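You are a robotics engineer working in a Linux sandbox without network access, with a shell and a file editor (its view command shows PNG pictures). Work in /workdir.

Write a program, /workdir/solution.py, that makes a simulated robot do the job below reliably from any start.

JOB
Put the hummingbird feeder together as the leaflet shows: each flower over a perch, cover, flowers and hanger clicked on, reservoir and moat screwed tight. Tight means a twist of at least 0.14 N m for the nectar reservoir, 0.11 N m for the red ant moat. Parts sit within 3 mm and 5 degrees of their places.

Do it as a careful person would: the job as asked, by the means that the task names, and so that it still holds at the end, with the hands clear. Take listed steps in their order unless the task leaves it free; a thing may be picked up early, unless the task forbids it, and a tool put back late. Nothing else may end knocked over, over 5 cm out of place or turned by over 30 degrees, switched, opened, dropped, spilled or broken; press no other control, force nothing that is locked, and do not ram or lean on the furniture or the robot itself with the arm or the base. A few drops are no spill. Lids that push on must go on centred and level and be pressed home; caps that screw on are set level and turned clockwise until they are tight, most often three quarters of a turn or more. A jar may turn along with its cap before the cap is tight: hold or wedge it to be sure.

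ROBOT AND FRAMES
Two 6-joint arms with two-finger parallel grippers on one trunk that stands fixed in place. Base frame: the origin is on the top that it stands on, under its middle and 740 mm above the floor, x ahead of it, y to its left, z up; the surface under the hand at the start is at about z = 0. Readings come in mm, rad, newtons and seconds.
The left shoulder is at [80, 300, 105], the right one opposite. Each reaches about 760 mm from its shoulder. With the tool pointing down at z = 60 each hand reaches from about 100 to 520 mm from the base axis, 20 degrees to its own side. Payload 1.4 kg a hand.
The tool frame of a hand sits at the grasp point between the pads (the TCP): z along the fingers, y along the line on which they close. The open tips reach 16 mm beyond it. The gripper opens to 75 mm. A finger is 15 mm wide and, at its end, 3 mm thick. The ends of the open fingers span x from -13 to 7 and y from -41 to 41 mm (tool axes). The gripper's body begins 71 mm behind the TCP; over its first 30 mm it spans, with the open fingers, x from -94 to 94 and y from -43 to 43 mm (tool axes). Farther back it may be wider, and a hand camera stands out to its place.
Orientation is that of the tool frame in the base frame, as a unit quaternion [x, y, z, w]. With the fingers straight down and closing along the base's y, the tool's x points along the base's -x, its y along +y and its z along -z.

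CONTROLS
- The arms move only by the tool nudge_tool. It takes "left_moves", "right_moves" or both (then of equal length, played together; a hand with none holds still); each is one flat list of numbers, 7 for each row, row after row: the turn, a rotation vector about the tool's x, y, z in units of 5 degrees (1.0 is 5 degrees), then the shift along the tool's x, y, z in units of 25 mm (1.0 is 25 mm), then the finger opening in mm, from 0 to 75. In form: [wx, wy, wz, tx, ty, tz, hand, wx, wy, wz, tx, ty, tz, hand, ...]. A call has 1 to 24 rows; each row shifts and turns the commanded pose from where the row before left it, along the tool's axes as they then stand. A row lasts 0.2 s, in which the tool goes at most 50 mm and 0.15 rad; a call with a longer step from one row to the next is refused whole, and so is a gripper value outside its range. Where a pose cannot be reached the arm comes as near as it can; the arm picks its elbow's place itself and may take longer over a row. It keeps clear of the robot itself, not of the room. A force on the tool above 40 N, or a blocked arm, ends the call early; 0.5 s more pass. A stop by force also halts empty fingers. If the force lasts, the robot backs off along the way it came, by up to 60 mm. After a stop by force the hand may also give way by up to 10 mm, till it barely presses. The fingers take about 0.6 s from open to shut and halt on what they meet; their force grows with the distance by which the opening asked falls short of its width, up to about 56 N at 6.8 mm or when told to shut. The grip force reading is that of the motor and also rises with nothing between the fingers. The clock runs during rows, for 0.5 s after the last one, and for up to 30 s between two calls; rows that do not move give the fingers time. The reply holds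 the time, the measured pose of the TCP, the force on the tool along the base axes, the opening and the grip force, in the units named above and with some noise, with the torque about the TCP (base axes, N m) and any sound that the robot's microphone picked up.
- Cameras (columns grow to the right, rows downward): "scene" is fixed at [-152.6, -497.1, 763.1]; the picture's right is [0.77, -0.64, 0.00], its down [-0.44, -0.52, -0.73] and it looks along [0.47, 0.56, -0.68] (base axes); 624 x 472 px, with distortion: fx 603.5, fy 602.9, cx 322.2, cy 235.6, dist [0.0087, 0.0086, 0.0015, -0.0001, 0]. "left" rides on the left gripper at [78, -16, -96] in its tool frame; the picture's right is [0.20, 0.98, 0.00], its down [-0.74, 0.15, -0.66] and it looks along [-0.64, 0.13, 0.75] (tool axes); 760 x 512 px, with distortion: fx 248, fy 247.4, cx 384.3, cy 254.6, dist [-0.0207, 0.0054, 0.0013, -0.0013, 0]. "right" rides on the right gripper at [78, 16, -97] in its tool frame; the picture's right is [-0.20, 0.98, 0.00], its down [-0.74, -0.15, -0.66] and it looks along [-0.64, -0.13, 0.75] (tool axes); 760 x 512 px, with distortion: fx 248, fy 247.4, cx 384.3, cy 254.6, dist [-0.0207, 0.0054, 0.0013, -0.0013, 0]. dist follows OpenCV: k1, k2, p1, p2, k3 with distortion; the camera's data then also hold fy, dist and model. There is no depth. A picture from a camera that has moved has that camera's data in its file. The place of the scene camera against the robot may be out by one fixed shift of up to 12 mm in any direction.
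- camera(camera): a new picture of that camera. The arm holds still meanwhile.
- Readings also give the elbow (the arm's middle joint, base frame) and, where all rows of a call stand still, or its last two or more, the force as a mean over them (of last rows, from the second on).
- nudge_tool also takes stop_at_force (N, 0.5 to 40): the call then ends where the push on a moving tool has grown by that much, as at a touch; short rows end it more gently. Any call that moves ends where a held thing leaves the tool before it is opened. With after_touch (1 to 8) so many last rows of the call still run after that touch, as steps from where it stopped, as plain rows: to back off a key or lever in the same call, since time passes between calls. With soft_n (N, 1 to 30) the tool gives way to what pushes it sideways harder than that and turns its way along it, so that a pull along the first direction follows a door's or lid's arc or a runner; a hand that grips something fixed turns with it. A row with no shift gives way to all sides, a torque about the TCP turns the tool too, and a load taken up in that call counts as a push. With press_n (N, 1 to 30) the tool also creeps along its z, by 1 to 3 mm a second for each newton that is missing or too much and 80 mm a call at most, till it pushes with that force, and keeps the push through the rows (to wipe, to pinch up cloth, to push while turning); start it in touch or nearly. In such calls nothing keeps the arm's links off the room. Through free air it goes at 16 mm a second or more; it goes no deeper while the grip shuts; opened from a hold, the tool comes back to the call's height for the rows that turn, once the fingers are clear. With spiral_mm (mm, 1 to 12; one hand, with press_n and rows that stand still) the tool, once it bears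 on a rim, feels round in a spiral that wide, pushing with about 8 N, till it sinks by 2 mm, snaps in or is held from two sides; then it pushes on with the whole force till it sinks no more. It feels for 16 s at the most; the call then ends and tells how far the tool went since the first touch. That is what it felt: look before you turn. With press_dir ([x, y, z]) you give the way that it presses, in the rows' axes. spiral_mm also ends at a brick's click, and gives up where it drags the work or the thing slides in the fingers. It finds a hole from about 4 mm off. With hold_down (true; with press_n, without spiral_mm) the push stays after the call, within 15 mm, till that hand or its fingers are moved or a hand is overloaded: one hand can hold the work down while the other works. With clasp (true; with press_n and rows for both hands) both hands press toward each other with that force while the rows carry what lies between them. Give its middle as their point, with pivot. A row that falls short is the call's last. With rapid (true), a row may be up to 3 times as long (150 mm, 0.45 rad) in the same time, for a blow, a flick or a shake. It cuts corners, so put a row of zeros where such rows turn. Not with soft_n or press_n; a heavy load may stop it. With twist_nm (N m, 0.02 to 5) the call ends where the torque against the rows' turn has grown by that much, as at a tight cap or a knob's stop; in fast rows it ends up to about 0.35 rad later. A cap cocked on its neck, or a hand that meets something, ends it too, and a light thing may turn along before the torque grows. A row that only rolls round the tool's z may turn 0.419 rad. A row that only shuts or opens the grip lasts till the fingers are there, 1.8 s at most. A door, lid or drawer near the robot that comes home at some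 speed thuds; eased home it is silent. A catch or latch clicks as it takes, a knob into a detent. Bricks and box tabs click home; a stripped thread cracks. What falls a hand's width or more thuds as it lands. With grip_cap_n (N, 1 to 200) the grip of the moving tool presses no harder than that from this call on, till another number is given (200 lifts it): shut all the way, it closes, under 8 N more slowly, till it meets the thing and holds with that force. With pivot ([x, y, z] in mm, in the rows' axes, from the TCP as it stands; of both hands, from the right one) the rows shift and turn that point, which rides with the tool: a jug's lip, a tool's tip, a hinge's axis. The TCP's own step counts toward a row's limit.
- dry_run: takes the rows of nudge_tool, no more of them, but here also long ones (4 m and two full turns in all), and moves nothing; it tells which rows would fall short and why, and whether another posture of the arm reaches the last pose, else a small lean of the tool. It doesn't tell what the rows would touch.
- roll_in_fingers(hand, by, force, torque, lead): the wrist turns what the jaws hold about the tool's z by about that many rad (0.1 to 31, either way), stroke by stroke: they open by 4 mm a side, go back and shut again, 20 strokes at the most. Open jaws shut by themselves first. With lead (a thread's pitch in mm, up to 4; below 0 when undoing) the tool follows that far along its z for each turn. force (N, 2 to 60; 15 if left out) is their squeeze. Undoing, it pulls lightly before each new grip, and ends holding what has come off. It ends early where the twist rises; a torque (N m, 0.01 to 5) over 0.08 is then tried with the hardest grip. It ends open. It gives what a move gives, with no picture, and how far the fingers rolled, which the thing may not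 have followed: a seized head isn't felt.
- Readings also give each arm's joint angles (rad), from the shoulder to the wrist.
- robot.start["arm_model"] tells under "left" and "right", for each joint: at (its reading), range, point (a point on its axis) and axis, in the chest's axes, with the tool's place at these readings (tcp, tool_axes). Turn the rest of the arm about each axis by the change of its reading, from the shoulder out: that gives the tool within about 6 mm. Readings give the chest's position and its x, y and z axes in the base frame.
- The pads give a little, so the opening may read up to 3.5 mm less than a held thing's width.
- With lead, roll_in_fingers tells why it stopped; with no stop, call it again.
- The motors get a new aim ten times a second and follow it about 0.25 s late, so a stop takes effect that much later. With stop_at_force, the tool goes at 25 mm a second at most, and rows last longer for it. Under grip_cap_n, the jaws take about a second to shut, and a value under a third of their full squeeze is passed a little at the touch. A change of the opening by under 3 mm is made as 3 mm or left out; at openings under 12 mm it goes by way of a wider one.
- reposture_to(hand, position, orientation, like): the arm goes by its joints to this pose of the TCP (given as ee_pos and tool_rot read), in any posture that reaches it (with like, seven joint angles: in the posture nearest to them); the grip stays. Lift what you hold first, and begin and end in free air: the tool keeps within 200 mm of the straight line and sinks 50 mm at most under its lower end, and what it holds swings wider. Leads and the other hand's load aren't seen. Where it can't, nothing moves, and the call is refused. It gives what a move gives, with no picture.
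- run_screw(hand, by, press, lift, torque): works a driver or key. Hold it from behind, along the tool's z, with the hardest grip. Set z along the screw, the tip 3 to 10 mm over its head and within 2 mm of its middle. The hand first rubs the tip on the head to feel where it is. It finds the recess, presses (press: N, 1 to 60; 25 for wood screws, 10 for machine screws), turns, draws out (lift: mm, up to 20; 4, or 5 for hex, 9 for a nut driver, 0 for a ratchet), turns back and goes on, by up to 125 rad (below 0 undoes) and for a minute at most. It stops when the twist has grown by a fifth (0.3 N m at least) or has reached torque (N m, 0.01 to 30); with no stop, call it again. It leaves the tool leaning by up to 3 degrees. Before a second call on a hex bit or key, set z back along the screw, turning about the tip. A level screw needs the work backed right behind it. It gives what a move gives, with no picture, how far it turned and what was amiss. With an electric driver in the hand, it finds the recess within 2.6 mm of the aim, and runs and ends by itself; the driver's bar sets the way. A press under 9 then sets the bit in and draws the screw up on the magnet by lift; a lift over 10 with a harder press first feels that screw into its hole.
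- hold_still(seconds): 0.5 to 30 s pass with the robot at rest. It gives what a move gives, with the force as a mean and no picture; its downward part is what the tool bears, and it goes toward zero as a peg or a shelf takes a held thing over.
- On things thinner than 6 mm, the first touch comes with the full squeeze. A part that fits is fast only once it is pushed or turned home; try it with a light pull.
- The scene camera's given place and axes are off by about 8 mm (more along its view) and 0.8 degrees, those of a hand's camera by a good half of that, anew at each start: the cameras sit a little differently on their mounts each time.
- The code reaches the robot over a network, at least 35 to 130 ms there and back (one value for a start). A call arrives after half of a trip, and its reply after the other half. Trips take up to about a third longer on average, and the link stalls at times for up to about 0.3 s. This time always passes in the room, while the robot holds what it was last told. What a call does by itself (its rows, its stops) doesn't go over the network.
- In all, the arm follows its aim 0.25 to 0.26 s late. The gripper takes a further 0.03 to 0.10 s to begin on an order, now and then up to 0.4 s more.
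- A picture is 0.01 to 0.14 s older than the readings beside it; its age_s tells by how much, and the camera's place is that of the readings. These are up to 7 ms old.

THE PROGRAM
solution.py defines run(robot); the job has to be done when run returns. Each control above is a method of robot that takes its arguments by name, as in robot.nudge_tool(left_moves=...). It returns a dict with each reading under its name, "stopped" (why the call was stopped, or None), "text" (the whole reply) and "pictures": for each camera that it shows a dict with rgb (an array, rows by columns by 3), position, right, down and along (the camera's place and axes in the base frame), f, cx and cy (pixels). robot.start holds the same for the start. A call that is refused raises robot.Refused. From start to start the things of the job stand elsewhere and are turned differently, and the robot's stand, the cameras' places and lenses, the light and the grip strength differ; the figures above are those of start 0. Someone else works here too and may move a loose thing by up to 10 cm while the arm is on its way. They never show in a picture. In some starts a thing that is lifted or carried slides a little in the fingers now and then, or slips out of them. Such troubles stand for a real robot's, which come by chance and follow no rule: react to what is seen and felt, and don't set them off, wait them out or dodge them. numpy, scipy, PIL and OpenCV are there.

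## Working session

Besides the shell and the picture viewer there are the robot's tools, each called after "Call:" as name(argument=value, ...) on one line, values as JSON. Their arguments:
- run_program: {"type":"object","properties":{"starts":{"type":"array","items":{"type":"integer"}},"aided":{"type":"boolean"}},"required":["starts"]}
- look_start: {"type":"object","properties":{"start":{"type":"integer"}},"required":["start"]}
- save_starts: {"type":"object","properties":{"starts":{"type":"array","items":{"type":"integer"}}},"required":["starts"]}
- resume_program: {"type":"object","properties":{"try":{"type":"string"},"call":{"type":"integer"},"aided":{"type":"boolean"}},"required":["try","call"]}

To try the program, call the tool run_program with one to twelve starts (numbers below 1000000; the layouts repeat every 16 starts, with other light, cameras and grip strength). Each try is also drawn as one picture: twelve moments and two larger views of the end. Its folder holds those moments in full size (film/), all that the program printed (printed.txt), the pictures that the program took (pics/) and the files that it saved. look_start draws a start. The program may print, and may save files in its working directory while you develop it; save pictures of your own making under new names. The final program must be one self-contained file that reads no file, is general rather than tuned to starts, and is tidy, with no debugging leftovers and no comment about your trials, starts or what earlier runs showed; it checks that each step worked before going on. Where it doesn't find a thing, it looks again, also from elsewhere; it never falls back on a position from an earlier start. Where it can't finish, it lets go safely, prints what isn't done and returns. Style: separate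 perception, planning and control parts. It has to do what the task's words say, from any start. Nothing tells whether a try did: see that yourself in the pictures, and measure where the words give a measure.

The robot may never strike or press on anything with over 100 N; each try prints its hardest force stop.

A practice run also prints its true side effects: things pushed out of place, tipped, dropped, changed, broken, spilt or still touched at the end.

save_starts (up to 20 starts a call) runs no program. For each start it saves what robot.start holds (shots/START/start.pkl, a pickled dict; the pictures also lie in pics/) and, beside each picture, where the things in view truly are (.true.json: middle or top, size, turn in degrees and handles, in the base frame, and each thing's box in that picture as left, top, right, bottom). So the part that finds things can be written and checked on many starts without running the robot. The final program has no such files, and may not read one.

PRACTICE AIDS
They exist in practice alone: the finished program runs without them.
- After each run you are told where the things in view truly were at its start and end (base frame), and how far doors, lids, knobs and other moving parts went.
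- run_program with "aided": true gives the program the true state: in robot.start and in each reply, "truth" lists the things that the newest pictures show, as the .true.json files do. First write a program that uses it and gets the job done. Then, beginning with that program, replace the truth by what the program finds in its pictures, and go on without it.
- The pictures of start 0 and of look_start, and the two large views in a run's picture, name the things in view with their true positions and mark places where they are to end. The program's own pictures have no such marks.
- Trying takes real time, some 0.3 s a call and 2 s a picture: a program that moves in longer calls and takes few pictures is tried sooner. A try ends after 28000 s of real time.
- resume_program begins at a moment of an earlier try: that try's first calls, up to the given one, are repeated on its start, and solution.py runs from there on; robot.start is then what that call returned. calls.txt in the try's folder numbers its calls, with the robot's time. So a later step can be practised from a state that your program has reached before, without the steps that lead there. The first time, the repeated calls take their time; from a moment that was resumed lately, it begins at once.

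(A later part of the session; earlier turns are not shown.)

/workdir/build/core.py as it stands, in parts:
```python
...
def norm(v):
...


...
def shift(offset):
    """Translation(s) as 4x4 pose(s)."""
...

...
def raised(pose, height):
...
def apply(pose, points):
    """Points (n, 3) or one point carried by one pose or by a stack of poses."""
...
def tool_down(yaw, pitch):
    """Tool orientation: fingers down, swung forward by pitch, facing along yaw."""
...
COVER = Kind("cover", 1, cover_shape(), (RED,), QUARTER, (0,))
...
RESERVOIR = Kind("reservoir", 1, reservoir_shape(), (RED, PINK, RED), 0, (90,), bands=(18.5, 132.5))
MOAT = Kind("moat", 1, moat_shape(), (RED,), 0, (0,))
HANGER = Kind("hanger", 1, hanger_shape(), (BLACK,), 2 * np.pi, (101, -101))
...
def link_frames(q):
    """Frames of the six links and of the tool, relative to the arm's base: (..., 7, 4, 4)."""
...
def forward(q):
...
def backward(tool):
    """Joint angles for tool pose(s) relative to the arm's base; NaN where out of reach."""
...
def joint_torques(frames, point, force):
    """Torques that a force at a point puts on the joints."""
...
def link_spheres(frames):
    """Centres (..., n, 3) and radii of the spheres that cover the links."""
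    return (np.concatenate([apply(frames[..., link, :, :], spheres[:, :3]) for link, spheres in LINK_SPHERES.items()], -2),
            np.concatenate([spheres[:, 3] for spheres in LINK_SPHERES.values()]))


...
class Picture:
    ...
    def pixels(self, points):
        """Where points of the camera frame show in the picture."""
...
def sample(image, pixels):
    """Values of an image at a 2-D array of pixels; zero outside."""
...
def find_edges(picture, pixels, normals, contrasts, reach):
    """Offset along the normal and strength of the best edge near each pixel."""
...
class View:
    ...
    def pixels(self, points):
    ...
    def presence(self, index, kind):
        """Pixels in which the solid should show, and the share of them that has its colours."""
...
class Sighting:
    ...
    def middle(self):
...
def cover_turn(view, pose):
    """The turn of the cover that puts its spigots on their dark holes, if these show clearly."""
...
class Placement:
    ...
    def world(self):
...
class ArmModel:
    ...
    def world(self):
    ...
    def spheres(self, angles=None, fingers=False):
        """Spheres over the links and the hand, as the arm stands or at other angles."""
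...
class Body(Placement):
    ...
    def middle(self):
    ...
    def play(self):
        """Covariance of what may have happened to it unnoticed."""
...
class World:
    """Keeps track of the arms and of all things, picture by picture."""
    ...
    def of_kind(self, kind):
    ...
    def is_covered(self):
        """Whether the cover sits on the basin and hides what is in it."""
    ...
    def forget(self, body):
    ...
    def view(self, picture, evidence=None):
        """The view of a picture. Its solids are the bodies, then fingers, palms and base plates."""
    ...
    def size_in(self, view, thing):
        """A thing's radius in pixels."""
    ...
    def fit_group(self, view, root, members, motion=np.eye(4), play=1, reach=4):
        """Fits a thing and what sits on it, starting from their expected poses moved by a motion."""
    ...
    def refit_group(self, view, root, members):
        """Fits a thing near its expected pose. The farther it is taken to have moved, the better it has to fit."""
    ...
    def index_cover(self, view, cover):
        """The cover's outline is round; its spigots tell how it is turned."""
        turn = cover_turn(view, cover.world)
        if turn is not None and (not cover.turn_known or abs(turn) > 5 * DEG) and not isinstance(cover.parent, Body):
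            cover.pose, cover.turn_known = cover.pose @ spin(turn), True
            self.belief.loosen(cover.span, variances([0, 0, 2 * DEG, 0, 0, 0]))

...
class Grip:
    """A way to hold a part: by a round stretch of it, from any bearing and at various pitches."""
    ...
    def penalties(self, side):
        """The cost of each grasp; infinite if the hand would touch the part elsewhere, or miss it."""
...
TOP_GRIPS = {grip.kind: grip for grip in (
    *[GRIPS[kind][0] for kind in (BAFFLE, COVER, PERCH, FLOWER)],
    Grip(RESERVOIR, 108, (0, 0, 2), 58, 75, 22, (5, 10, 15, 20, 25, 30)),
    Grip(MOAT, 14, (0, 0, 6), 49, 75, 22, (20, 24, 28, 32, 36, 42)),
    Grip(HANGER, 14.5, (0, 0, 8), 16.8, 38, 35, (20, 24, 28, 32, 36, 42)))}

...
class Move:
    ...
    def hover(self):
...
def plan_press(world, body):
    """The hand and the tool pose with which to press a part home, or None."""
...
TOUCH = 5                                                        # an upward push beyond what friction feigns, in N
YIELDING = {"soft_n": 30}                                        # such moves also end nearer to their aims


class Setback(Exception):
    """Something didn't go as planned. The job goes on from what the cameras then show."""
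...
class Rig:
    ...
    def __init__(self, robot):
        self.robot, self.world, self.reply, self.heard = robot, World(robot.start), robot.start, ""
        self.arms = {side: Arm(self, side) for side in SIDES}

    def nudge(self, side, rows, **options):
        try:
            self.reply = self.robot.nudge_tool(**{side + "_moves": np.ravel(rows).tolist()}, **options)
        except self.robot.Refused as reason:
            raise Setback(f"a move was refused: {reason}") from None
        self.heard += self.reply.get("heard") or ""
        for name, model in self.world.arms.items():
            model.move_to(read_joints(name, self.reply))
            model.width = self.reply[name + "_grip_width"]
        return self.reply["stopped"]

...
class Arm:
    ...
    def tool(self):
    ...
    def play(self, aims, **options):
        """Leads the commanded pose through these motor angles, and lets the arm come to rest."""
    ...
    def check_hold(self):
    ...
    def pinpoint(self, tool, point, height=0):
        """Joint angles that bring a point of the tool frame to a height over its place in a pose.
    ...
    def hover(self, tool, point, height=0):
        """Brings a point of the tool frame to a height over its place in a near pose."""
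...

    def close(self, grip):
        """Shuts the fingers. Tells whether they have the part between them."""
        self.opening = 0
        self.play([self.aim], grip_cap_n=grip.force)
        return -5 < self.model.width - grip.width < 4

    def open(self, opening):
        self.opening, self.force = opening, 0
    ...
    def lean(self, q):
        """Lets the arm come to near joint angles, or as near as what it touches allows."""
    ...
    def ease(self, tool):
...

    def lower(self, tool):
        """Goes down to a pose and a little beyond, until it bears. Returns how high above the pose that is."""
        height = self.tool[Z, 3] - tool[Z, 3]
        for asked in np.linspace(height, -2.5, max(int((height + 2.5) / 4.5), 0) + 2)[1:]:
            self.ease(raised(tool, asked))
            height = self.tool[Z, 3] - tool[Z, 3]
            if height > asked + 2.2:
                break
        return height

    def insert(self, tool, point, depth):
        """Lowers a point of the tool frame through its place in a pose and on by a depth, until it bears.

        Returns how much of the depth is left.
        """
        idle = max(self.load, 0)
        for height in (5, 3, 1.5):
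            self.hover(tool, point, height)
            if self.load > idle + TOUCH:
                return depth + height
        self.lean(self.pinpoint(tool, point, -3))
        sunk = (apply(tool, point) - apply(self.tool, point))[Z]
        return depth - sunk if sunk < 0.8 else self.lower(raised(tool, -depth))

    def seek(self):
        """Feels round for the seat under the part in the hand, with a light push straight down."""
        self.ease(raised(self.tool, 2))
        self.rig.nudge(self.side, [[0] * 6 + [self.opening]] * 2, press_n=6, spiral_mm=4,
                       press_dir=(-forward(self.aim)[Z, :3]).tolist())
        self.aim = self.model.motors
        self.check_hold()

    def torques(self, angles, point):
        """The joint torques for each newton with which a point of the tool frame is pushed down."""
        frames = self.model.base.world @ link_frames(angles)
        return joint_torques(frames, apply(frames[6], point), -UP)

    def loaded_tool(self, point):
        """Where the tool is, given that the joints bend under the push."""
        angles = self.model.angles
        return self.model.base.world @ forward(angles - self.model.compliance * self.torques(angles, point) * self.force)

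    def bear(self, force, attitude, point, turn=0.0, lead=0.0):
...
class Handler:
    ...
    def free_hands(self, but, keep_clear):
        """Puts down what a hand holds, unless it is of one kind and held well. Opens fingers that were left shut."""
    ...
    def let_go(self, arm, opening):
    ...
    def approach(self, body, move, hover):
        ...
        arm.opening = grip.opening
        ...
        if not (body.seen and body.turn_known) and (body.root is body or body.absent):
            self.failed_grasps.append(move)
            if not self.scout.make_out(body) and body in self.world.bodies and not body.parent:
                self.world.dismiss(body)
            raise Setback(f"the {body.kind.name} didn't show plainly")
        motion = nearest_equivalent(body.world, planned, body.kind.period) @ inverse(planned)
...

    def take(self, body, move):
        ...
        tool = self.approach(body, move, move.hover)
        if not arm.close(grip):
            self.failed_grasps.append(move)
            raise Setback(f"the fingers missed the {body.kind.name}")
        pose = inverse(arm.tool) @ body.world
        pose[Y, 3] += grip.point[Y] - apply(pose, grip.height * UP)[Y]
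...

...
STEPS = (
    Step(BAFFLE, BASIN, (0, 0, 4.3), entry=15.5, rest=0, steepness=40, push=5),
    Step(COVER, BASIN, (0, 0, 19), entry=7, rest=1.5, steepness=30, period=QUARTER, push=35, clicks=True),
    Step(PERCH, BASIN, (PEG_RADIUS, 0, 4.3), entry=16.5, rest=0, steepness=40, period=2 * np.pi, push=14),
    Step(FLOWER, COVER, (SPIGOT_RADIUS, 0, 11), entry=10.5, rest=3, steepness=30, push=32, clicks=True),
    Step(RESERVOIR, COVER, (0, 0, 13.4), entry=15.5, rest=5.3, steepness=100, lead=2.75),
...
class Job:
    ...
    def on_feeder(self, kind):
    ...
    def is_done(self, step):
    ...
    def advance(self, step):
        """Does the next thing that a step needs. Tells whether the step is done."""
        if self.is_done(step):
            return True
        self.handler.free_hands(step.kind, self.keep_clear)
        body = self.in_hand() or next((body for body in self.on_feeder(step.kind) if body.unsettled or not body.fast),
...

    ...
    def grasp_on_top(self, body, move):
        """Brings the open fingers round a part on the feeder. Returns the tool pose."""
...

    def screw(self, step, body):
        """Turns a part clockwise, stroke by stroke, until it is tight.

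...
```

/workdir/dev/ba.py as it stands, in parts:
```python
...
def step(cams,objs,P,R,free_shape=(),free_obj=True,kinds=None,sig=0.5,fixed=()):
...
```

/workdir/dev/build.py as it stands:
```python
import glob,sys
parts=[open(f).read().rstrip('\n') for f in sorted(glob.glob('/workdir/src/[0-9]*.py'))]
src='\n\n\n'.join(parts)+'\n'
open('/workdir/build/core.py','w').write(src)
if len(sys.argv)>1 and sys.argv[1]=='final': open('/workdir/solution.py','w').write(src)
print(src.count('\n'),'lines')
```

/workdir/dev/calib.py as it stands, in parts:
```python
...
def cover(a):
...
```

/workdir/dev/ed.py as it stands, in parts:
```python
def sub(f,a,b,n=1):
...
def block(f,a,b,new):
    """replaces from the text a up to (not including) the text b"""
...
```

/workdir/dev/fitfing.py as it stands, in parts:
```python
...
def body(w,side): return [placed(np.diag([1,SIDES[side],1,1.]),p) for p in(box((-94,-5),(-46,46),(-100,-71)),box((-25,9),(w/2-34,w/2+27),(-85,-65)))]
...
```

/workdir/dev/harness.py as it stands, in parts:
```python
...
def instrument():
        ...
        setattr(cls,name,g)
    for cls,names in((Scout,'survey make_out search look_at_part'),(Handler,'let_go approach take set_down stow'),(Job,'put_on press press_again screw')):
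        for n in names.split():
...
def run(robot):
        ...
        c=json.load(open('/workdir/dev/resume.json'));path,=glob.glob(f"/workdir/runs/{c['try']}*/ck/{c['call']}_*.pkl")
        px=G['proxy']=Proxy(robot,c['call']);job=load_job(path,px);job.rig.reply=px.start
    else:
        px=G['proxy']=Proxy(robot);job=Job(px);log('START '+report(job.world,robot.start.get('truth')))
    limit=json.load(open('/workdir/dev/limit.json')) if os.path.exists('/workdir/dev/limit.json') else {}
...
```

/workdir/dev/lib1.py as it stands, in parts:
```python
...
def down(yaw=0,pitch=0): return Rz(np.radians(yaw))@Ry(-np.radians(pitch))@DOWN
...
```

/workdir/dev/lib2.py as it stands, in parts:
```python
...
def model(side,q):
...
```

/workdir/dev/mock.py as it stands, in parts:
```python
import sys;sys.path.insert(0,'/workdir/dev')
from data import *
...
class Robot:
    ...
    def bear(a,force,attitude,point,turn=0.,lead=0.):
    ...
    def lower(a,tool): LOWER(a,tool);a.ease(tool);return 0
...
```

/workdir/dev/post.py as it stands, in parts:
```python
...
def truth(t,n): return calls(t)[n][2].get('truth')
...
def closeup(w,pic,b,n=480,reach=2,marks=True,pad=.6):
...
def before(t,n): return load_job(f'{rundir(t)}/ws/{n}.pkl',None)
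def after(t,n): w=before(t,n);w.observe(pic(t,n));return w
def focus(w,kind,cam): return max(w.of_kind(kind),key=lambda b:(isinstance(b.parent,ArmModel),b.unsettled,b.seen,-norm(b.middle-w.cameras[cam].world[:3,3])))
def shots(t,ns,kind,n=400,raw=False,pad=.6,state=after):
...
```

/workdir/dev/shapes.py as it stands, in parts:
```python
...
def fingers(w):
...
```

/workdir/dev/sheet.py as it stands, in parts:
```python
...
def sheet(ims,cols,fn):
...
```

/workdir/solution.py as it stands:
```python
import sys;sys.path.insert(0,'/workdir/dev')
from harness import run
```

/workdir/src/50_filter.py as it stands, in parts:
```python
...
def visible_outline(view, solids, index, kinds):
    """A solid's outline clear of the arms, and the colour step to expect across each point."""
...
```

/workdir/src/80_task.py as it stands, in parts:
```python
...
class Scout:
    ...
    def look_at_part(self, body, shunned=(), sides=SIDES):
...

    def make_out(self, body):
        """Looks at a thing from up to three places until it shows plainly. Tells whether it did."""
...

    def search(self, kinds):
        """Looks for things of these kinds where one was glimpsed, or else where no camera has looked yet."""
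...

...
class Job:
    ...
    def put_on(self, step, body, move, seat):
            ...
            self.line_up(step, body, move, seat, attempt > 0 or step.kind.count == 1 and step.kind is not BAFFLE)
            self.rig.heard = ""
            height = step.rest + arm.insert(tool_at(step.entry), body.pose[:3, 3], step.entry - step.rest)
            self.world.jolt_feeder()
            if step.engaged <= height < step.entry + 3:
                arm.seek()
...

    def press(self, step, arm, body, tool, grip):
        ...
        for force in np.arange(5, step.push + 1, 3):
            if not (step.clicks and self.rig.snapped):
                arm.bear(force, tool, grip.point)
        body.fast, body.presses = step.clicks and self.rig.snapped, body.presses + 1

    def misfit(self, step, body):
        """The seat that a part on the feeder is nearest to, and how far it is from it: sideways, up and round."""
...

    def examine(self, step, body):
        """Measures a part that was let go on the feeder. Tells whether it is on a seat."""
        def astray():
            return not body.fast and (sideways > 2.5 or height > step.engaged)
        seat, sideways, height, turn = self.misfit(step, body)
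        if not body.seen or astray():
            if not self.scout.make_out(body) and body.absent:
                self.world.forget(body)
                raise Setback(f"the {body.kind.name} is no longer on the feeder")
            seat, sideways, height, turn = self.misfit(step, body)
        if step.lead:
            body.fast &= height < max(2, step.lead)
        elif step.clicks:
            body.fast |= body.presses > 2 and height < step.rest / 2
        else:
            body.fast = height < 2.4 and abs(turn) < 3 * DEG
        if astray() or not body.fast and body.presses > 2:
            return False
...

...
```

```bash
cd /workdir; dev/pp <<'E'
t='052_start23'
ims=shots(t,[633,635,637,639,642],HANGER,300,raw=True,pad=.9)
w=before('052_start20',98);p=pic('052_start20',98);b=focus(w,COVER,p.camera)
ims+=[closeup(w,p,b,300,marks=False),closeup(w,p,b,300,marks=True)]
sheet(ims,4,'/tmp/a.png')
for n in (633,635,637,639,642):
    w=before(t,n);p=pic(t,n);v=w.view(p);b=w.of_kind(HANGER)[0];f=w.refit_group(v,b,[b]);print(n,f.support,f.overall,v.presence(v.bodies.index(b),HANGER),w.size_in(v,b),b.middle,[x['centre'] for x in truth(t,n) if x['name']=='hanger'])
for tilt in (0,30,70,90):
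    q=backward(shift([300,-250,100])@tool_down(-.7,tilt*DEG));fr=link_frames(q);tq=joint_torques(fr,fr[6,:3,3],-UP)
    print(tilt,1000*(tq**2/STIFFNESS).sum(),1000*(tq**2*w.arms['left'].compliance).sum())
E
```

```text
633 [0.7] 0.669467787114846 (np.int64(2079), np.float64(0.9727742248799378)) 51.52102984574382 [446.9  17.8   9. ] [[460.0, 16.0, 8.0]]
635 [0.6] 0.6211237254283613 (np.int64(3429), np.float64(0.8710753273150427)) 51.48021192622737 [446.9  17.8   9. ] [[460.0, 16.0, 8.0]]
637 [0.7] 0.6539468783462917 (np.int64(3420), np.float64(0.7166492662931744)) 52.79240884247718 [446.9  17.7   9. ] [[460.0, 16.0, 8.0]]
639 [0.9] 0.9253158026825801 (np.int64(3429), np.float64(0.9221736076935696)) 45.2153540615377 [446.9  17.7   9. ] [[460.0, 16.0, 8.0]]
642 [0.9] 0.8535667905602077 (np.int64(3150), np.float64(0.9690297154017857)) 59.416607919412954 [446.9  17.7   8.9] [[460.0, 16.0, 8.0]]
0 0.6902349563677754 0.19477471135710386
30 1.318507309980984 0.3321516213729476
70 4.9343125747980014 0.8425378697085358
90 6.001824900015563 0.9321967766246096
```

View /tmp/a.png

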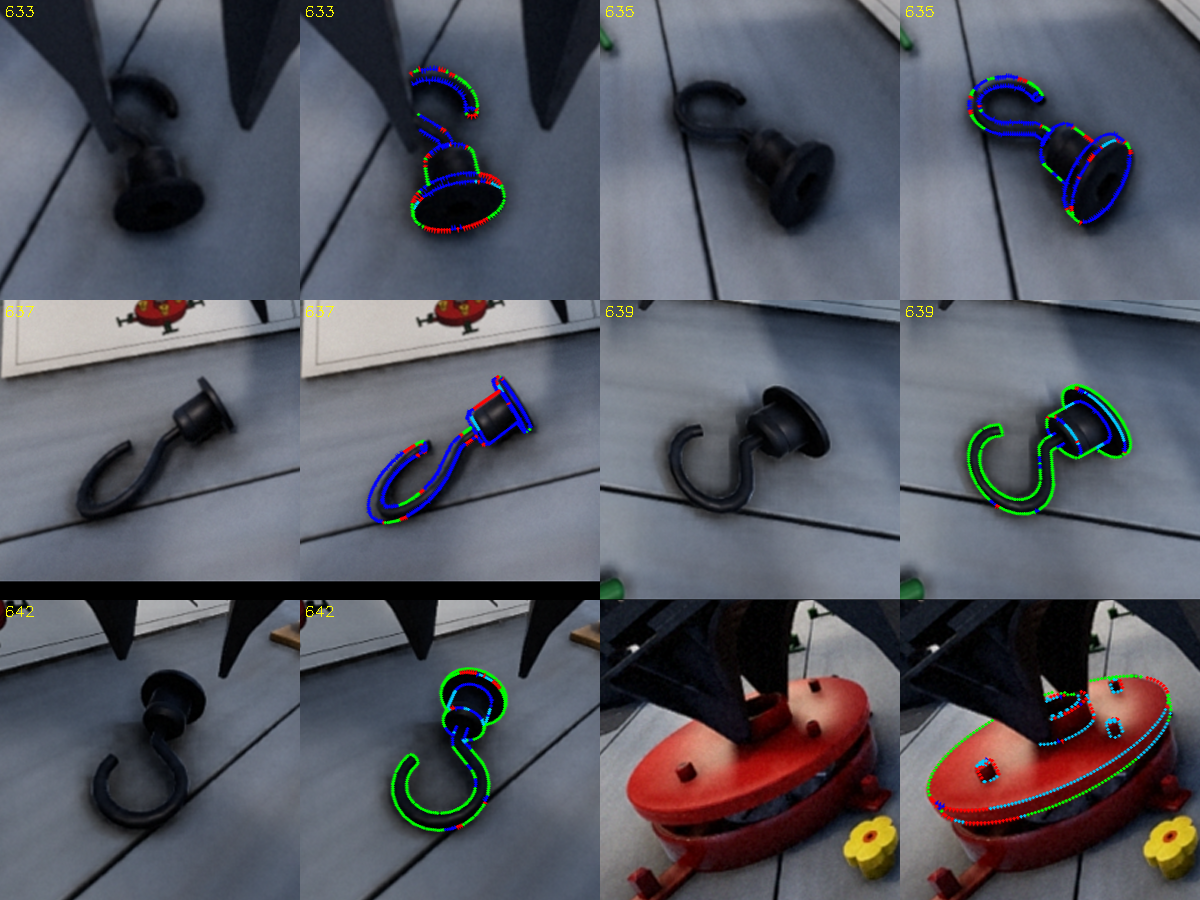

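```bash
cd /workdir; cat src/40_edges.py; sed -n 1,400p src/50_filter.py | grep -n "def find_edges" -A125
```

```text
# ======================================================================================
# Perception: pictures and outlines
# ======================================================================================

FAR = 1e6


@lru_cache(maxsize=None)
def undistortion(fx, fy, cx, cy, distortion, size):
    matrix = np.array([[fx, 0, cx], [0, fy, cy], [0, 0, 1]])
    return cv2.initUndistortRectifyMap(matrix, np.array(distortion), None, matrix, size, cv2.CV_32FC1)


class Picture:
    """A camera picture, freed of lens distortion."""

    def __init__(self, camera, data):
        self.camera = camera
        self.focal = np.array([data["f"], data.get("fy", data["f"])], float)
        self.centre = np.array([data["cx"], data["cy"]], float)
        self.size = np.array(data["rgb"].shape[1::-1])
        maps = undistortion(*self.focal, *self.centre, tuple(data.get("dist", np.zeros(5))), tuple(self.size))
        self.rgb = cv2.remap(data["rgb"], *maps, cv2.INTER_CUBIC, borderMode=cv2.BORDER_REPLICATE).astype(np.float32)
        self.valid = (maps[0] > 1) & (maps[1] > 1) & (maps[0] < self.size[0] - 2) & (maps[1] < self.size[1] - 2)
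        u, _, vt = np.linalg.svd(np.array([data["right"], data["down"], data["along"]], float).T)
        self.stated_pose = shift(data["position"])
        self.stated_pose[:3, :3] = u @ vt

    @cached_property
    def lab(self):
        return cv2.cvtColor(self.rgb / 255, cv2.COLOR_RGB2Lab)

    def pixels(self, points):
        """Where points of the camera frame show in the picture."""
        return points[..., :2] / np.maximum(points[..., 2:], 1) * self.focal + self.centre

    def rays(self, pixels):
        slopes = (pixels - self.centre) / self.focal
        return np.concatenate([slopes, np.ones_like(slopes[..., :1])], -1)

    def inside(self, pixels, border):
        return ((pixels > border) & (pixels < self.size - 1 - border)).all(-1)


def sample(image, pixels):
    """Values of an image at a 2-D array of pixels; zero outside."""
    return cv2.remap(image, pixels.astype(np.float32), None, cv2.INTER_LINEAR)


def first_hits(slopes, solids):
    """Depth and index of the first of the solids (shape, pose in the camera) that each ray meets."""
    depths, owners = np.full(len(slopes), FAR), np.full(len(slopes), -1)
    for index, (shape, pose) in enumerate(solids):
        vertices = apply(pose, shape.vertices)
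        projected = vertices[:, :2] / np.maximum(vertices[:, 2:], 1e-3)
        rays = np.flatnonzero(((slopes >= projected.min(0)) & (slopes <= projected.max(0))).all(1))
        if not len(rays):
            continue
        faces = shape.faces[shape.facing(inverse(pose)[:3, 3])]
        faces = faces[(vertices[faces, 2] > 0).any(1)]
        corners = projected[faces]
        least, most = corners.min(1).astype(np.float32), corners.max(1).astype(np.float32)
        x, y = slopes[rays].astype(np.float32).T[:, :, None]
        ray, face = np.nonzero((x >= least[:, 0]) & (x <= most[:, 0]) & (y >= least[:, 1]) & (y <= most[:, 1]))
        walls = np.cross(vertices[faces[:, [2, 0, 1]]], vertices[faces[:, [1, 2, 0]]])
        volumes = (walls[:, 0] * vertices[faces[:, 0]]).sum(1)
        weights = (walls[face, :, :2] * slopes[rays[ray], None]).sum(2) + walls[face, :, 2]
        hit = (weights >= 0).all(1) & (weights.sum(1) > 1e-9)
        found = np.full(len(slopes), FAR)
        np.minimum.at(found, rays[ray[hit]], volumes[face[hit]] / weights[hit].sum(1))
        owners[found < depths] = index
        depths = np.minimum(depths, found)
    return depths, owners


def sphere_depths(slopes, centres, radii):
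    """Depth of the middle of the first of the spheres (in the camera frame) that each ray meets."""
    rays = np.c_[slopes, np.ones(len(slopes))]
    ahead = (centres[:, 2] > 0) & (norm(centres) > radii)
    along = (rays / norm(rays)[:, None]) @ centres[ahead].T
    met = along > np.sqrt(norm(centres[ahead]) ** 2 - radii[ahead] ** 2)
    return np.where(met, along, FAR * 10).min(1, initial=FAR * 10) / norm(rays)


@dataclass
class Outline:
    """Points on the visible edges of a solid, in its own frame."""
    points: np.ndarray
    normals: np.ndarray
    behind: np.ndarray

    def __getitem__(self, chosen):
        return Outline(self.points[chosen], self.normals[chosen], self.behind[chosen])

    def __len__(self):
        return len(self.points)


def trace(picture, solids, index, most=260):
    """Outline of one of the solids, with the index of the solid that shows beyond each point."""
    shape, pose = solids[index]
    front = shape.facing(inverse(pose)[:3, 3])[shape.edge_faces]
    drawn = (front[:, 0] != front[:, 1]) | (front.all(1) & shape.creases)
    ends = apply(pose, shape.vertices)[np.where(front[:, :1], shape.edges, shape.edges[:, ::-1])[drawn]]
    ends = ends[(ends[..., 2] > 15).all(1) & picture.inside(picture.pixels(ends), -250).any(1)]
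    along = np.diff(picture.pixels(ends), axis=1)[:, 0]
    lengths = norm(along) + 1e-9
    spacing = max(1.5, lengths.sum() / (2 * most))
    stations = np.arange(spacing / 2, lengths.sum(), spacing)
    edge = np.searchsorted(np.cumsum(lengths), stations)
    rest = ((np.cumsum(lengths)[edge] - stations) / lengths[edge])[:, None]
    points = ends[edge, 0] * rest + ends[edge, 1] * (1 - rest)
    normals = along[edge, ::-1] * [-1, 1] / lengths[edge, None]
    shown = picture.inside(picture.pixels(points), 7)
    points, normals = points[shown], normals[shown]
    if not len(points):
        return Outline(points, normals, np.zeros(0, int))
    steps = np.array([0.05, -0.05, 2.5, -1.0])[:, None, None] * normals / picture.focal
    depths, owners = first_hits((points[:, :2] / points[:, 2:] + steps).reshape(-1, 2), solids)
    depths, owners = depths.reshape(4, -1) - points[:, 2], owners.reshape(4, -1)
    seen = (depths[:2].max(0) > -0.6) & (owners[3] == index) & ((owners[2] == index) | (depths[2] > -1))
    return Outline(apply(inverse(pose), points), normals, owners[2])[seen]


def edge_strengths(picture, pixels, normals, contrasts, reach):
    """Strength of the colour step at each half pixel along the normals.

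    A contrast is the direction in Lab of the step that is expected outward, or zero for any step.
    """
    offsets = np.arange(-reach - 1.5, reach + 1.51, 0.5)
    sideways = np.array([-1.0, 0, 1])[:, None] * (normals[:, None, None, ::-1] * [1, -1])
    places = pixels[:, None, None] + offsets[:, None, None] * normals[:, None, None] + sideways
    colours = sample(picture.lab, places.reshape(len(pixels), -1, 2)).reshape(len(pixels), -1, 3, 3).mean(2)
    steps = (colours[:, 4:] - colours[:, :-4] + colours[:, 3:-1] - colours[:, 1:-3]) / 3
    strengths = norm(steps * [0.6, 1, 1])
    expected = np.sqrt(np.maximum((steps * contrasts[:, None]).sum(2), 0) * strengths)
    return offsets[2:-2], np.where(contrasts.any(1)[:, None], expected, strengths)


def find_edges(picture, pixels, normals, contrasts, reach):
    """Offset along the normal and strength of the best edge near each pixel."""
    offsets, strengths = edge_strengths(picture, pixels, normals, contrasts, reach)
    middle = strengths[:, 1:-1]
    scores = middle * (middle >= strengths[:, :-2]) * (middle > strengths[:, 2:])
    best = (scores * np.exp(-0.5 * (offsets[1:-1] / reach) ** 2)).argmax(1) + 1
    before, peak, after = (strengths[np.arange(len(best)), best + k] for k in (-1, 0, 1))
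    found = scores.max(1) > 0
    fine = np.where(found, 0.25 * (before - after) / np.minimum(before - 2 * peak + after, -1e-6), 0)
    return offsets[best] + fine, peak * found


def edge_jacobian(picture, pose, outline):
    """How far each outline point moves along its normal for a twist of the solid."""
    points = apply(pose, outline.points)
    scaled = outline.normals * picture.focal
    gradients = np.c_[scaled, -(scaled * points[:, :2]).sum(1) / points[:, 2]] / points[:, 2:] @ pose[:3, :3]
    return np.c_[np.cross(outline.points, gradients), gradients]
```

```bash
cd /workdir; sed -n 75,224p src/50_filter.py; dev/pp <<'E'
t='052_start23'
for n in (635,637,639):
    w=after(t,n);p=pic(t,n);v=w.view(p);b=w.of_kind(HANGER)[0];i=v.bodies.index(b)
    o,con=visible_outline(v,v.solids,i,v.kinds);P=v.solids[i][1];u=p.pixels(apply(P,o.points))
    off,st=find_edges(p,u,o.normals,con,3)
    print(n,np.percentile(st[con.any(1)],[10,50,90]),np.percentile(off[con.any(1)],[10,50,90]),np.median(sample(p.lab,(u+3*o.normals)[None])[0],0),np.median(sample(p.lab,(u-2*o.normals)[None])[0],0))
E
```

```text
        return pose, self.jacobian() - adjoint(inverse(pose)) @ other.jacobian()


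class Size:
    """By how much the things of a kind look larger than their model, and so nearer than they are."""

    def __init__(self, belief, kind):
        self.excess = 0.0
        belief.add(self, variances(0.002 + 0.15 / kind.shape.radius))

    def correct(self, step):
        self.excess += step[0]


class ArmModel:
    """Turns motor readings into the true place of an arm. Like a placement, it stands for the tool."""
    SLOP = np.array([0.06, 0.06, 0.08, 0.15, 0.15, 0.15]) * DEG

    def __init__(self, belief, side, start):
        self.side, self.motors, self.width = side, read_joints(side, start), start[side + "_grip_width"]
        self.base = Placement(belief, nominal_base(side), variances([0.8 * DEG] * 3, [7, 7, 5]))
        self.offsets, self.slop = np.zeros(6), np.zeros(6)
        self.compliance = np.array([0.05, 0.05, 0.15, 0.6, 1.2, 1.2]) * DEG
        belief.add(self, variances(np.array([1.5, 1.5, 1.5, 2.5, 2.5, 3.5]) * DEG,
                                   np.array([0, 0.06, 0.15, 0.4, 0.6, 0]) * DEG, self.SLOP))
        self.slop_span = slice(self.span.stop - 6, self.span.stop)

    def correct(self, step):
        self.offsets, self.compliance, self.slop = (self.offsets, self.compliance, self.slop) + step.reshape(3, 6)

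    def move_to(self, motors):
        """What the model leaves unexplained changes as the joints move."""
        keep = np.exp(-norm(motors - self.motors) / 0.6)
        self.belief.loosen(self.slop_span, variances(self.SLOP) * (1 - keep ** 2), keep)
        self.motors, self.slop = motors, self.slop * keep

    def errors(self, angles):
        return self.offsets + self.slop + self.compliance * gravity_torques(angles)

    def motors_for(self, angles):
        return angles - self.errors(angles - self.errors(angles))

    @property
    def angles(self):
        return self.motors + self.errors(self.motors)

    @property
    def world(self):
        return self.base.world @ forward(self.angles)

    def jacobian(self):
        frames = link_frames(self.angles)
        to_tool = adjoint(inverse(frames[6]))
        rows, twists = to_tool @ self.base.jacobian(), to_tool @ joint_twists(frames)
        rows[:, self.span] = np.c_[twists, twists * gravity_torques(self.motors), twists]
        return rows

    def spheres(self, angles=None, fingers=False):
        """Spheres over the links and the hand, as the arm stands or at other angles."""
        frames = self.base.world @ link_frames(self.angles if angles is None else angles)
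        hand = hand_spheres(self.side, round(self.width))[0 if fingers else FINGER_SPHERES:]
        return np.r_[np.c_[link_spheres(frames)], np.c_[apply(frames[6], hand[:, :3]), hand[:, 3]]]


SUPPORTED, CONVINCING = 0.62, 0.7  # shares of a silhouette that lie on edges
# Colours in Lab, for the step to expect across an edge.
LAB = {RED: (45, 55, 35), PINK: (70, 14, 4), YELLOW: (80, -10, 70), GREEN: (45, -32, 22), WHITE: (90, 0, 1),
       BLACK: (15, 0, 0), TAN: (62, 8, 28), CREAM: (80, 1, 5), None: (62, 0, -1)}


def contrast(inside, outside):
    step = np.subtract(LAB[outside], LAB[inside]) * [0.3, 1, 1]
    return step / norm(step) if norm(step) > 3 else np.zeros(3)


@dataclass
class Fit:
    """Poses of some solids in the camera frame, measured on their outlines."""
    poses: list
    rows: np.ndarray      # whitened weights on the stacked twists of the poses
    offsets: np.ndarray   # what is left of the whitened misfit at these poses
    support: np.ndarray   # for each solid, the share of its silhouette that lies on edges
    detail: np.ndarray    # the same for all its edges, inner ones included
    extent: np.ndarray    # the number of points on its silhouette

    @property
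    def overall(self):
        return np.average(self.support, weights=self.extent + 1)


def visible_outline(view, solids, index, kinds):
    """A solid's outline clear of the arms, and the colour step to expect across each point."""
    outline = trace(view.picture, solids, index)
    points = apply(solids[index][1], outline.points)
    outline = outline[sphere_depths(points[:, :2] / points[:, 2:], *view.spheres) > points[:, 2]]
    if kinds[index] is None:
        outline = outline[outline.behind < 0]
    colours = kinds[index].colour_at(outline.points) if kinds[index] else np.full(len(outline), BLACK)
    beyond = [kind.colours[len(kind.colours) // 2] if kind else BLACK for kind in kinds] + [None]
    steps = {(colour, other): contrast(colour, beyond[other]) * (other != index)
             for colour, other in set(zip(colours, outline.behind))}
    return outline, np.array([steps[pair] for pair in zip(colours, outline.behind)]).reshape(-1, 3)


def edge_equations(picture, pose, outline, contrasts, reach):
    """Normal equations for the twist that lays an outline on the edges, and which points lie there."""
    points = apply(pose, outline.points)
    scale = picture.focal[0] / np.median(points[:, Z])
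    offsets, strengths = find_edges(picture, picture.pixels(points), outline.normals, contrasts, reach)
    outer = contrasts.any(1)
    weights = ramp(strengths, 1, 7) / (1 + (offsets / max(reach / 3, 0.6)) ** 2) * np.where(outer, 1, 0.6)
    weights *= min(0.35, 40 / len(outline)) / (0.4 ** 2 + (0.15 * scale) ** 2)
    rows = np.c_[edge_jacobian(picture, pose, outline), outer, offsets]
    normal = rows.T @ (rows * weights[:, None])
    normal -= np.outer(normal[6], normal[6]) / (normal[6, 6] + 0.35 ** -2)
    return normal[:6, :6], normal[:6, 7], (abs(offsets) < 1 + 0.3 * scale) & (strengths > 2)


def fit_outlines(view, solids, kinds, indices, prior, reach):
    """Fits some of the solids to the picture's edges, under a prior covariance on their stacked twists."""
    solids, starts, size = list(solids), [solids[index][1] for index in indices], 6 * len(indices)
    twists, (support, detail, extent) = np.zeros(size), np.zeros((3, len(indices)))
    reaches = np.r_[reach, np.round(np.geomspace(reach, 2, 5))]
    for step, reach in enumerate(reaches):
        for index, start, twist in zip(indices, starts, twists.reshape(-1, 6)):
            solids[index] = solids[index][0], start @ from_twist(twist)
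        if step % 4 == 0:
            outlines = [visible_outline(view, solids, index, kinds) for index in indices]
        information, pull = np.zeros((size, size)), np.zeros(size)
        for k, (index, (outline, contrasts)) in enumerate(zip(indices, outlines)):
            if len(outline) >= 12:
                own = slice(6 * k, 6 * k + 6)
                information[own, own], pull[own], on_edge = edge_equations(
                    view.picture, solids[index][1], outline, contrasts, reach)
                outer = contrasts.any(1)
                detail[k], extent[k] = on_edge.mean(), outer.sum()
                support[k] = (on_edge[outer].sum() + 3 * detail[k]) / (extent[k] + 3)
        twists = prior @ np.linalg.solve(np.eye(size) + information @ prior, pull + information @ twists)
    rows, offsets = np.zeros((size, size)), np.zeros(size)
    for k, index in enumerate(indices):
        (shape, pose), own = solids[index], slice(6 * k, 6 * k + 6)
        sight = apply(pose, shape.middle) @ pose[:3, :3]
        blur = 0.1 + 0.002 * shape.radius + 0.25 * norm(sight) / view.picture.focal[0]
        floor = spread_about(np.eye(4), shift(shape.middle), [blur / shape.radius + 0.002] * 3 + [blur] * 3)
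        floor[3:, 3:] += np.outer(sight, sight) * (0.6 * blur / shape.radius) ** 2
        limited = np.linalg.solve(np.eye(6) + information[own, own] @ floor, np.c_[information[own, own], pull[own]])
        values, vectors = np.linalg.eigh((limited[:, :6] + limited[:, :6].T) / 2)
        roots = np.sqrt(values.clip(1e-9)) * (support[k] > SUPPORTED)
        rows[own, own], offsets[own] = roots[:, None] * vectors.T, vectors.T @ limited[:, 6] * roots / values.clip(1e-9)
    return Fit([solids[index][1] for index in indices], rows, offsets, support, detail, extent)
635 [0.  1.6 6.7] [-3.  -0.4  2.6] [11.3  0.6 -6.6] [ 7.1  0.7 -5. ]
637 [ 0.   1.5 10.1] [-3.  -0.5  2.6] [14.6  0.6 -3.1] [11.5  0.9 -3.9]
639 [ 3.2  7.1 13.2] [-0.6 -0.   0.8] [22.1  0.2 -2.9] [ 5.2  0.4 -3.6]
```

```bash
cd /workdir; dev/pp <<'E'
import core
t='052_start23'
def mk(k,cap):
    def edge_strengths(picture, pixels, normals, contrasts, reach):
        offsets = np.arange(-reach - 1.5, reach + 1.51, 0.5)
        sideways = np.array([-1.0, 0, 1])[:, None] * (normals[:, None, None, ::-1] * [1, -1])
        places = pixels[:, None, None] + offsets[:, None, None] * normals[:, None, None] + sideways
        colours = sample(picture.lab, places.reshape(len(pixels), -1, 2)).reshape(len(pixels), -1, 3, 3).mean(2)
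        steps = (colours[:, 4:] - colours[:, :-4] + colours[:, 3:-1] - colours[:, 1:-3]) / 3
        steps[...,0]*=np.clip(k/(colours[...,0].max(1,keepdims=True)+1),1,cap)
        strengths = norm(steps * [0.6, 1, 1])
        expected = np.sqrt(np.maximum((steps * contrasts[:, None]).sum(2), 0) * strengths)
        return offsets[2:-2], np.where(contrasts.any(1)[:, None], expected, strengths)
    return edge_strengths
for k,cap in ((1,1),(30,2),(40,2.5),(50,3.5)):
  core.edge_strengths=mk(k,cap);out=[]
  for n in (633,635,637,639,642):
    w=before(t,n);p=pic(t,n);v=w.view(p);b=w.of_kind(HANGER)[0];f=w.refit_group(v,b,[b])
    g=[w.fit_group(v,b,[b],shift([45*np.cos(a),45*np.sin(a),0]),reach=9).overall for a in (0,1.5,3,4.5)]
    out.append(f'{f.overall:.2f}/{max(g):.2f}')
  print(k,cap,out)
E
```

```text
1 1 ['0.67/0.08', '0.62/0.06', '0.65/0.12', '0.93/0.07', '0.85/0.08']
30 2 ['0.76/0.08', '0.78/0.07', '0.76/0.17', '0.96/0.06', '0.90/0.10']
40 2.5 ['0.76/0.08', '0.81/0.07', '0.79/0.16', '0.97/0.07', '0.92/0.10']
50 3.5 ['0.80/0.09', '0.84/0.09', '0.82/0.16', '0.97/0.06', '0.93/0.11']
```

```bash
cd /workdir; cp -r src /tmp/src_052; python3 - <<'E'
import sys;sys.path.insert(0,'/workdir/dev')
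from ed import *
sub('40','''    strengths = norm(steps * [0.6, 1, 1])
''','''    steps[..., 0] *= np.clip(38 / (colours[..., 0].max(1, keepdims=True) + 1), 1, 2.5)  # dark on dark
    strengths = norm(steps * [0.6, 1, 1])
''')
sub('55','''        turn = cover_turn(view, cover.world)
        if turn is not None and (not cover.turn_known or abs(turn) > 5 * DEG) and not isinstance(cover.parent, Body):
''','''        turn, doubt = cover_turn(view, cover.world), (15 if cover.parent else 5) * DEG
        if turn is not None and (not cover.turn_known or abs(turn) > doubt) and not isinstance(cover.parent, Body):
''')
sub('65','Grip(HANGER, 14.5, (0, 0, 8), 16.8, 38, 35,','Grip(HANGER, 16, (0, 0, 10), 16.8, 38, 35,')
sub('70','''        self.robot, self.world, self.reply, self.heard = robot, World(robot.start), robot.start, ""
''','''        self.robot, self.world, self.reply = robot, World(robot.start), robot.start
        self.sounds = set()  # heard and not yet dealt with
''')
sub('70','''        self.heard += self.reply.get("heard") or ""
''','''        self.sounds |= {sound for sound in (SNAP, POP) if sound in (self.reply.get("heard") or "")}
''')
sub('70','''    @property
    def snapped(self):
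        return "snap" in self.heard

''','')
sub('70','''YIELDING = {"soft_n": 30}                                        # such moves also end nearer to their aims
''','''YIELDING = {"soft_n": 30}                                        # such moves also end nearer to their aims
SNAP, POP = "snap", "pop"                                        # the sounds of a part clicking on and coming off
''')
block('70','    def lower(self, tool):','    def torques(self','''    def lower(self, tool):
        """Goes down to a pose and a little beyond, until it bears. Returns how high above the pose that is."""
        height, beyond = self.tool[Z, 3] - tool[Z, 3], 1.8 + self.give
        for asked in np.linspace(height, -beyond, max(int((height + beyond) / 4.5), 0) + 2)[1:]:
            self.ease(raised(tool, asked))
            height = self.tool[Z, 3] - tool[Z, 3]
            if height > asked + 1.7 + 0.7 * self.give:
                break
        return height

    def insert(self, tool, point, depth):
        """Lowers a point of the tool frame through its place in a pose and on by a depth, until it bears.

        Returns how much of the depth is left.
        """
        idle = max(self.load, 0)
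        for height in (5, 3, 1.5):
            self.hover(tool, point, height)
            if self.load > idle + TOUCH:
                return depth + height
        self.lean(self.pinpoint(tool, point, -2.3 - self.give))
        sunk = (apply(tool, point) - apply(self.tool, point))[Z]
        return depth - sunk if sunk < 0.8 else self.lower(raised(tool, -depth))

    def seek(self):
        """Feels round for the seat under the part in the hand, with a light push straight down."""
        self.ease(raised(self.tool, 2))
        self.rig.nudge(self.side, [[0] * 6 + [self.opening]] * 2, press_n=6, spiral_mm=4,
                       press_dir=(-forward(self.aim)[Z, :3]).tolist())
        self.force = max(self.load, 0)
        self.aim = self.model.motors + self.torques(self.model.angles) * self.force / STIFFNESS
        self.check_hold()

    @property
    def give(self):
        """By how many millimetres the motors yield for each newton that pushes the tool up."""
        return 1000 * (self.torques(self.model.angles) ** 2 / STIFFNESS).sum()

''')
sub('70','def torques(self, angles, point):','def torques(self, angles, point=(0, 0, 0)):')
sub('70','''        return self.model.base.world @ forward(angles - self.model.compliance * self.torques(angles, point) * self.force)
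''','''        bends = self.model.compliance * self.torques(angles, point) * self.force
        return self.model.base.world @ forward(angles - bends)
''')
sub('30','''    return (np.concatenate([apply(frames[..., link, :, :], spheres[:, :3]) for link, spheres in LINK_SPHERES.items()], -2),
            np.concatenate([spheres[:, 3] for spheres in LINK_SPHERES.values()]))''','''    centres = [apply(frames[..., link, :, :], spheres[:, :3]) for link, spheres in LINK_SPHERES.items()]
    return np.concatenate(centres, -2), np.concatenate([spheres[:, 3] for spheres in LINK_SPHERES.values()])''')
block('80','    def make_out(self, body):','    def search(self','''    def make_out(self, body, tried=None):
        """Looks at a thing from up to three new places until it shows plainly. Tells whether it did."""
        tried = [] if tried is None else tried
        for _ in range(3):
            side = self.look_at_part(body, tried)
            if body not in self.world.bodies or side is None:
                return False
            tried.append(self.world.cameras[side].world[:3, 3])
            if body.seen and body.confirmed and body.turn_known:
                return True
        return False

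''')
sub('80','''    @property
    def engaged(self):''','''    @property
    def is_low(self):
        """Whether the part can be pushed sideways without levering the cover off."""
        return self.host in (BASIN, COVER) and not self.lead

    @property
    def engaged(self):''')
sub('80','''            self.rig.heard = ""
            height =''','''            self.rig.sounds.discard(SNAP)
            height =''')
sub('80','if step.engaged <= height < step.entry + 3:','if step.is_low and step.engaged <= height < step.entry + 3:')
sub('80','''            if not (step.clicks and self.rig.snapped):
                arm.bear(force, tool, grip.point)
        body.fast, body.presses = step.clicks and self.rig.snapped, body.presses + 1
''','''            if not (step.clicks and SNAP in self.rig.sounds):
                arm.bear(force, tool, grip.point)
        body.fast, body.presses = step.clicks and SNAP in self.rig.sounds, body.presses + 1
''')
sub('80','''        self.rig.heard = ""
        self.world.jolt''','''        self.rig.sounds.discard(SNAP)
        self.world.jolt''')
block('80','    def examine(self, step, body):','        if step.lead:\n            body.fast &=','''    def examine(self, step, body):
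        """Measures a part that was let go on the feeder, again if it seems amiss. Tells whether it is on a seat."""
        tried = []
        while True:
            seat, sideways, height, turn = self.misfit(step, body)
            astray = not body.fast and (sideways > 2.5 or height > step.engaged)
            home = height < 2.4 and abs(turn) < 3 * DEG
            if body.seen and not astray and (home or step.clicks or step.lead) or len(tried) > 1:
                break
            if not self.scout.make_out(body, tried) and body.absent:
                self.world.forget(body)
                raise Setback(f"the {body.kind.name} is no longer on the feeder")
            if not tried:
                break
''')
sub('80','body.fast = height < 2.4 and abs(turn) < 3 * DEG','body.fast = home')
sub('80','if astray() or not body.fast','if astray or not body.fast')
E
grep -n "def examine" -A32 src/80_task.py; cat dev/ed.py
```

```text
417:    def examine(self, step, body):
418-        """Measures a part that was let go on the feeder, again if it seems amiss. Tells whether it is on a seat."""
419-        tried = []
420-        while True:
421-            seat, sideways, height, turn = self.misfit(step, body)
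422-            astray = not body.fast and (sideways > 2.5 or height > step.engaged)
423-            home = height < 2.4 and abs(turn) < 3 * DEG
424-            if body.seen and not astray and (home or step.clicks or step.lead) or len(tried) > 1:
425-                break
426-            if not self.scout.make_out(body, tried) and body.absent:
427-                self.world.forget(body)
428-                raise Setback(f"the {body.kind.name} is no longer on the feeder")
429-            if not tried:
430-                break
431-        if step.lead:
432-            body.fast &= height < max(2, step.lead)
433-        elif step.clicks:
434-            body.fast |= body.presses > 2 and height < step.rest / 2
435-        else:
436-            body.fast = home
437-        if astray or not body.fast and body.presses > 2:
438-            return False
439-        pose, deviations = raised(seat, 0 if body.fast else max(height, 0)) @ spin(turn), SEATED * (3 - 2 * body.fast)
440-        body.unsettled = False
441-        body.constrain(pose, 3 * SEATED)
442-        body.anchor(body.parent, body.parent.world @ pose, deviations)
443-        return True
444-
445-    def grasp_on_top(self, body, move):
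446-        """Brings the open fingers round a part on the feeder. Returns the tool pose."""
447-        if move is None:
448-            raise Setback(f"no way to get at the {body.kind.name} from above")
449-        hover = way_out(Room(self.world, move.side, other_parked=True), move.tool, move.grip.opening, 40)
def sub(f,a,b,n=1):
    f='/workdir/'+f if '/' in f else __import__('glob').glob(f'/workdir/src/{f}*')[0]
    s=open(f).read();assert s.count(a)>=1,(f,a);assert n!=1 or s.count(a)==1,('ambiguous',f,a);open(f,'w').write(s.replace(a,b))
def block(f,a,b,new):
    """replaces from the text a up to (not including) the text b"""
    f='/workdir/'+f if '/' in f else __import__('glob').glob(f'/workdir/src/{f}*')[0]
    s=open(f).read();i=s.index(a);j=s.index(b,i+1) if b else len(s);open(f,'w').write(s[:i]+new+s[j:])
```

```bash
cd /workdir; python3 - <<'E'
import sys;sys.path.insert(0,'/workdir/dev')
from ed import *
sub('80','''        tried = []
        while True:
            seat,''','''        tried = []
        for looks_left in (2, 1, 0):
            seat,''')
sub('80','if body.seen and not astray and (home or step.clicks or step.lead) or len(tried) > 1:','if not looks_left or body.seen and not astray and (home or step.clicks or step.lead):')
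sub('80','''            if not tried:
                break
        if step.lead:''','''        if step.lead:''')
sub('70','''    def close(self, grip):
        """Shuts the fingers. Tells whether they have the part between them."""
        self.opening = 0
        self.play([self.aim], grip_cap_n=grip.force)
        return -5 < self.model.width - grip.width < 4
''','''    def close(self, grip):
        """Shuts the fingers, which have to meet the part."""
        self.opening = 0
        self.play([self.aim], grip_cap_n=grip.force)
        if not -5 < self.model.width - grip.width < 4:
            raise Setback(f"the fingers missed the {grip.kind.name}")
''')
sub('80','''        if not arm.close(grip):
            self.failed_grasps.append(move)
            raise Setback(f"the fingers missed the {body.kind.name}")
''','''        self.failed_grasps.append(move)
        arm.close(grip)
        self.failed_grasps.pop()
''')
sub('80','''        if not arm.close(grip):
            raise Setback(f"the fingers missed the {body.kind.name}")
        turn =''','''        arm.close(grip)
        turn =''')
sub('80','''            if not arm.close(grip):
                raise Setback(f"the fingers missed the {body.kind.name}")
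''','''            arm.close(grip)
''')
sub('80','''        if self.is_done(step):
            return True
''','''        if POP in self.rig.sounds and self.world.is_covered():
            self.press_stack()
        if self.is_done(step):
            return True
''')
sub('80','''    def screw(self, step, body):''','''    def press_stack(self):
        """Presses the cover and all that is on it home again, after something has popped up."""
        self.handler.free_hands(None, self.keep_clear)
        top = max((body for kind in (COVER, RESERVOIR, MOAT, HANGER) for body in self.on_feeder(kind)),
                  key=lambda body: body.middle[Z])
        move, grip = plan_press(self.world, top), TOP_GRIPS[top.kind]
        tool = self.grasp_on_top(top, move)
        arm = self.arms[move.side]
        arm.close(grip)
        for force in np.arange(5, max(step.push for step in STEPS) + 1, 3):
            arm.bear(force, tool, grip.point)
        self.rig.sounds.discard(POP)
        arm.bear(0, tool, grip.point)
        self.handler.let_go(arm, grip.opening)

    def screw(self, step, body):''')
sub('dev/harness.py',"'put_on press press_again screw'","'put_on press press_again press_stack screw'")
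sub('dev/harness.py',"job.rig.reply=px.start\n","job.rig.reply=px.start\n        if not hasattr(job.rig,'sounds'): job.rig.sounds=set(c.get('sounds',[]))\n")
E
sed -i "s/grep -v 'travel() -> True\\\\|approach(\\\\|close() -> True/grep -v 'travel() -> True\\\\|approach(\\\\|close() ->/" dev/lg.sh; python3 dev/build.py; python3 - <<'E'
import sys;sys.path.insert(0,'/workdir/build')
from core import *
g=TOP_GRIPS[HANGER];print(g.penalties('left')[::3])
E
echo '{"try":"052_start30","call":768,"sounds":["pop"]}' > dev/resume.json; cat dev/limit.json; ls runs/052_start30/ck | grep ^76
```

```text
3004 lines
[[ 0.  0.  0.  0.  0.  0.]
 [inf inf inf inf inf inf]
 [inf inf inf inf inf inf]
 [inf inf inf inf inf inf]
 [ 0.  0.  0.  0.  0.  0.]
 [inf inf inf inf inf inf]
 [inf inf inf inf inf inf]
 [inf inf inf inf inf inf]]
{"setbacks":8}
768_1519.4.pkl
```

Call:
resume_program(try="052_start30", call=768, aided=true)

```text
start 30: the program ran to its end; ended at 1590 s after 31 calls; force stops 0; side effects: none; picture: runs/053_start30/film.png
truly, at the start (base frame, mm): feeder basin middle [376.0, -42.0, 13.0], turned -1.0 degrees; white baffle ring middle [260.0, -197.0, 9.0], turned 39.0 degrees; green perch middle [-29.0, 109.0, 10.0], turned 82.0 degrees; green perch middle [47.0, -90.0, 10.0], turned 147.0 degrees; green perch middle [494.0, -397.0, 10.0], turned 95.0 degrees; green perch middle [314.0, -360.0, 10.0], turned 16.0 degrees; feeder cover middle [189.0, 161.0, 15.0], turned 88.0 degrees; yellow flower port middle [613.0, -383.0, 11.0], turned 22.0 degrees; yellow flower port middle [702.0, -351.0, 11.0], turned 72.0 degrees; yellow flower port middle [350.0, -235.0, 11.0], turned -177.0 degrees; yellow flower port middle [667.0,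 -245.0, 11.0], turned -138.0 degrees; nectar reservoir middle [368.0, -428.0, 29.0], turned 63.0 degrees; red ant moat middle [729.0, -177.0, 20.0], turned 24.0 degrees; hanger middle [198.0, -109.0, 8.0], turned -123.0 degrees; drying block middle [537.0, -170.0, 13.0], turned -45.0 degrees; leaflet middle [561.0, 95.0, 133.0], turned -45.0 degrees
truly, at the end (base frame, mm): feeder basin middle [298.0, 17.0, 13.0], turned 75.0 degrees; green perch middle [249.0, 101.0, 14.0], turned 120.0 degrees; green perch middle [347.0, -68.0, 14.0], turned -60.0 degrees; green perch middle [214.0, -32.0, 14.0], turned -150.0 degrees; green perch middle [383.0, 66.0, 14.0], turned 30.0 degrees; feeder cover middle [298.0, 16.0, 34.0], turned -106.0 degrees; yellow flower port middle [341.0, 40.0, 41.0], turned 51.0 degrees; yellow flower port middle [322.0, -26.0, 41.0], turned 12.0 degrees; yellow flower port middle [255.0, -7.0, 41.0], turned 138.0 degrees; yellow flower port middle [274.0, 59.0, 41.0], turned -170.0 degrees; nectar reservoir middle [298.0, 16.0, 107.0], turned 53.0 degrees; red ant moat middle [298.0, 16.0, 189.0], turned -15.0 degrees; hanger middle [298.0, 16.0, 229.0], turned -163.0 degrees; drying block middle [537.0, -170.0, 13.0], turned -45.0 degrees; leaflet middle [561.0, 95.0, 133.0], turned -45.0 degrees
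[797] The feeder is put together. 
calls 799 pics 6 clock 1590 real 66 cpu 12
```

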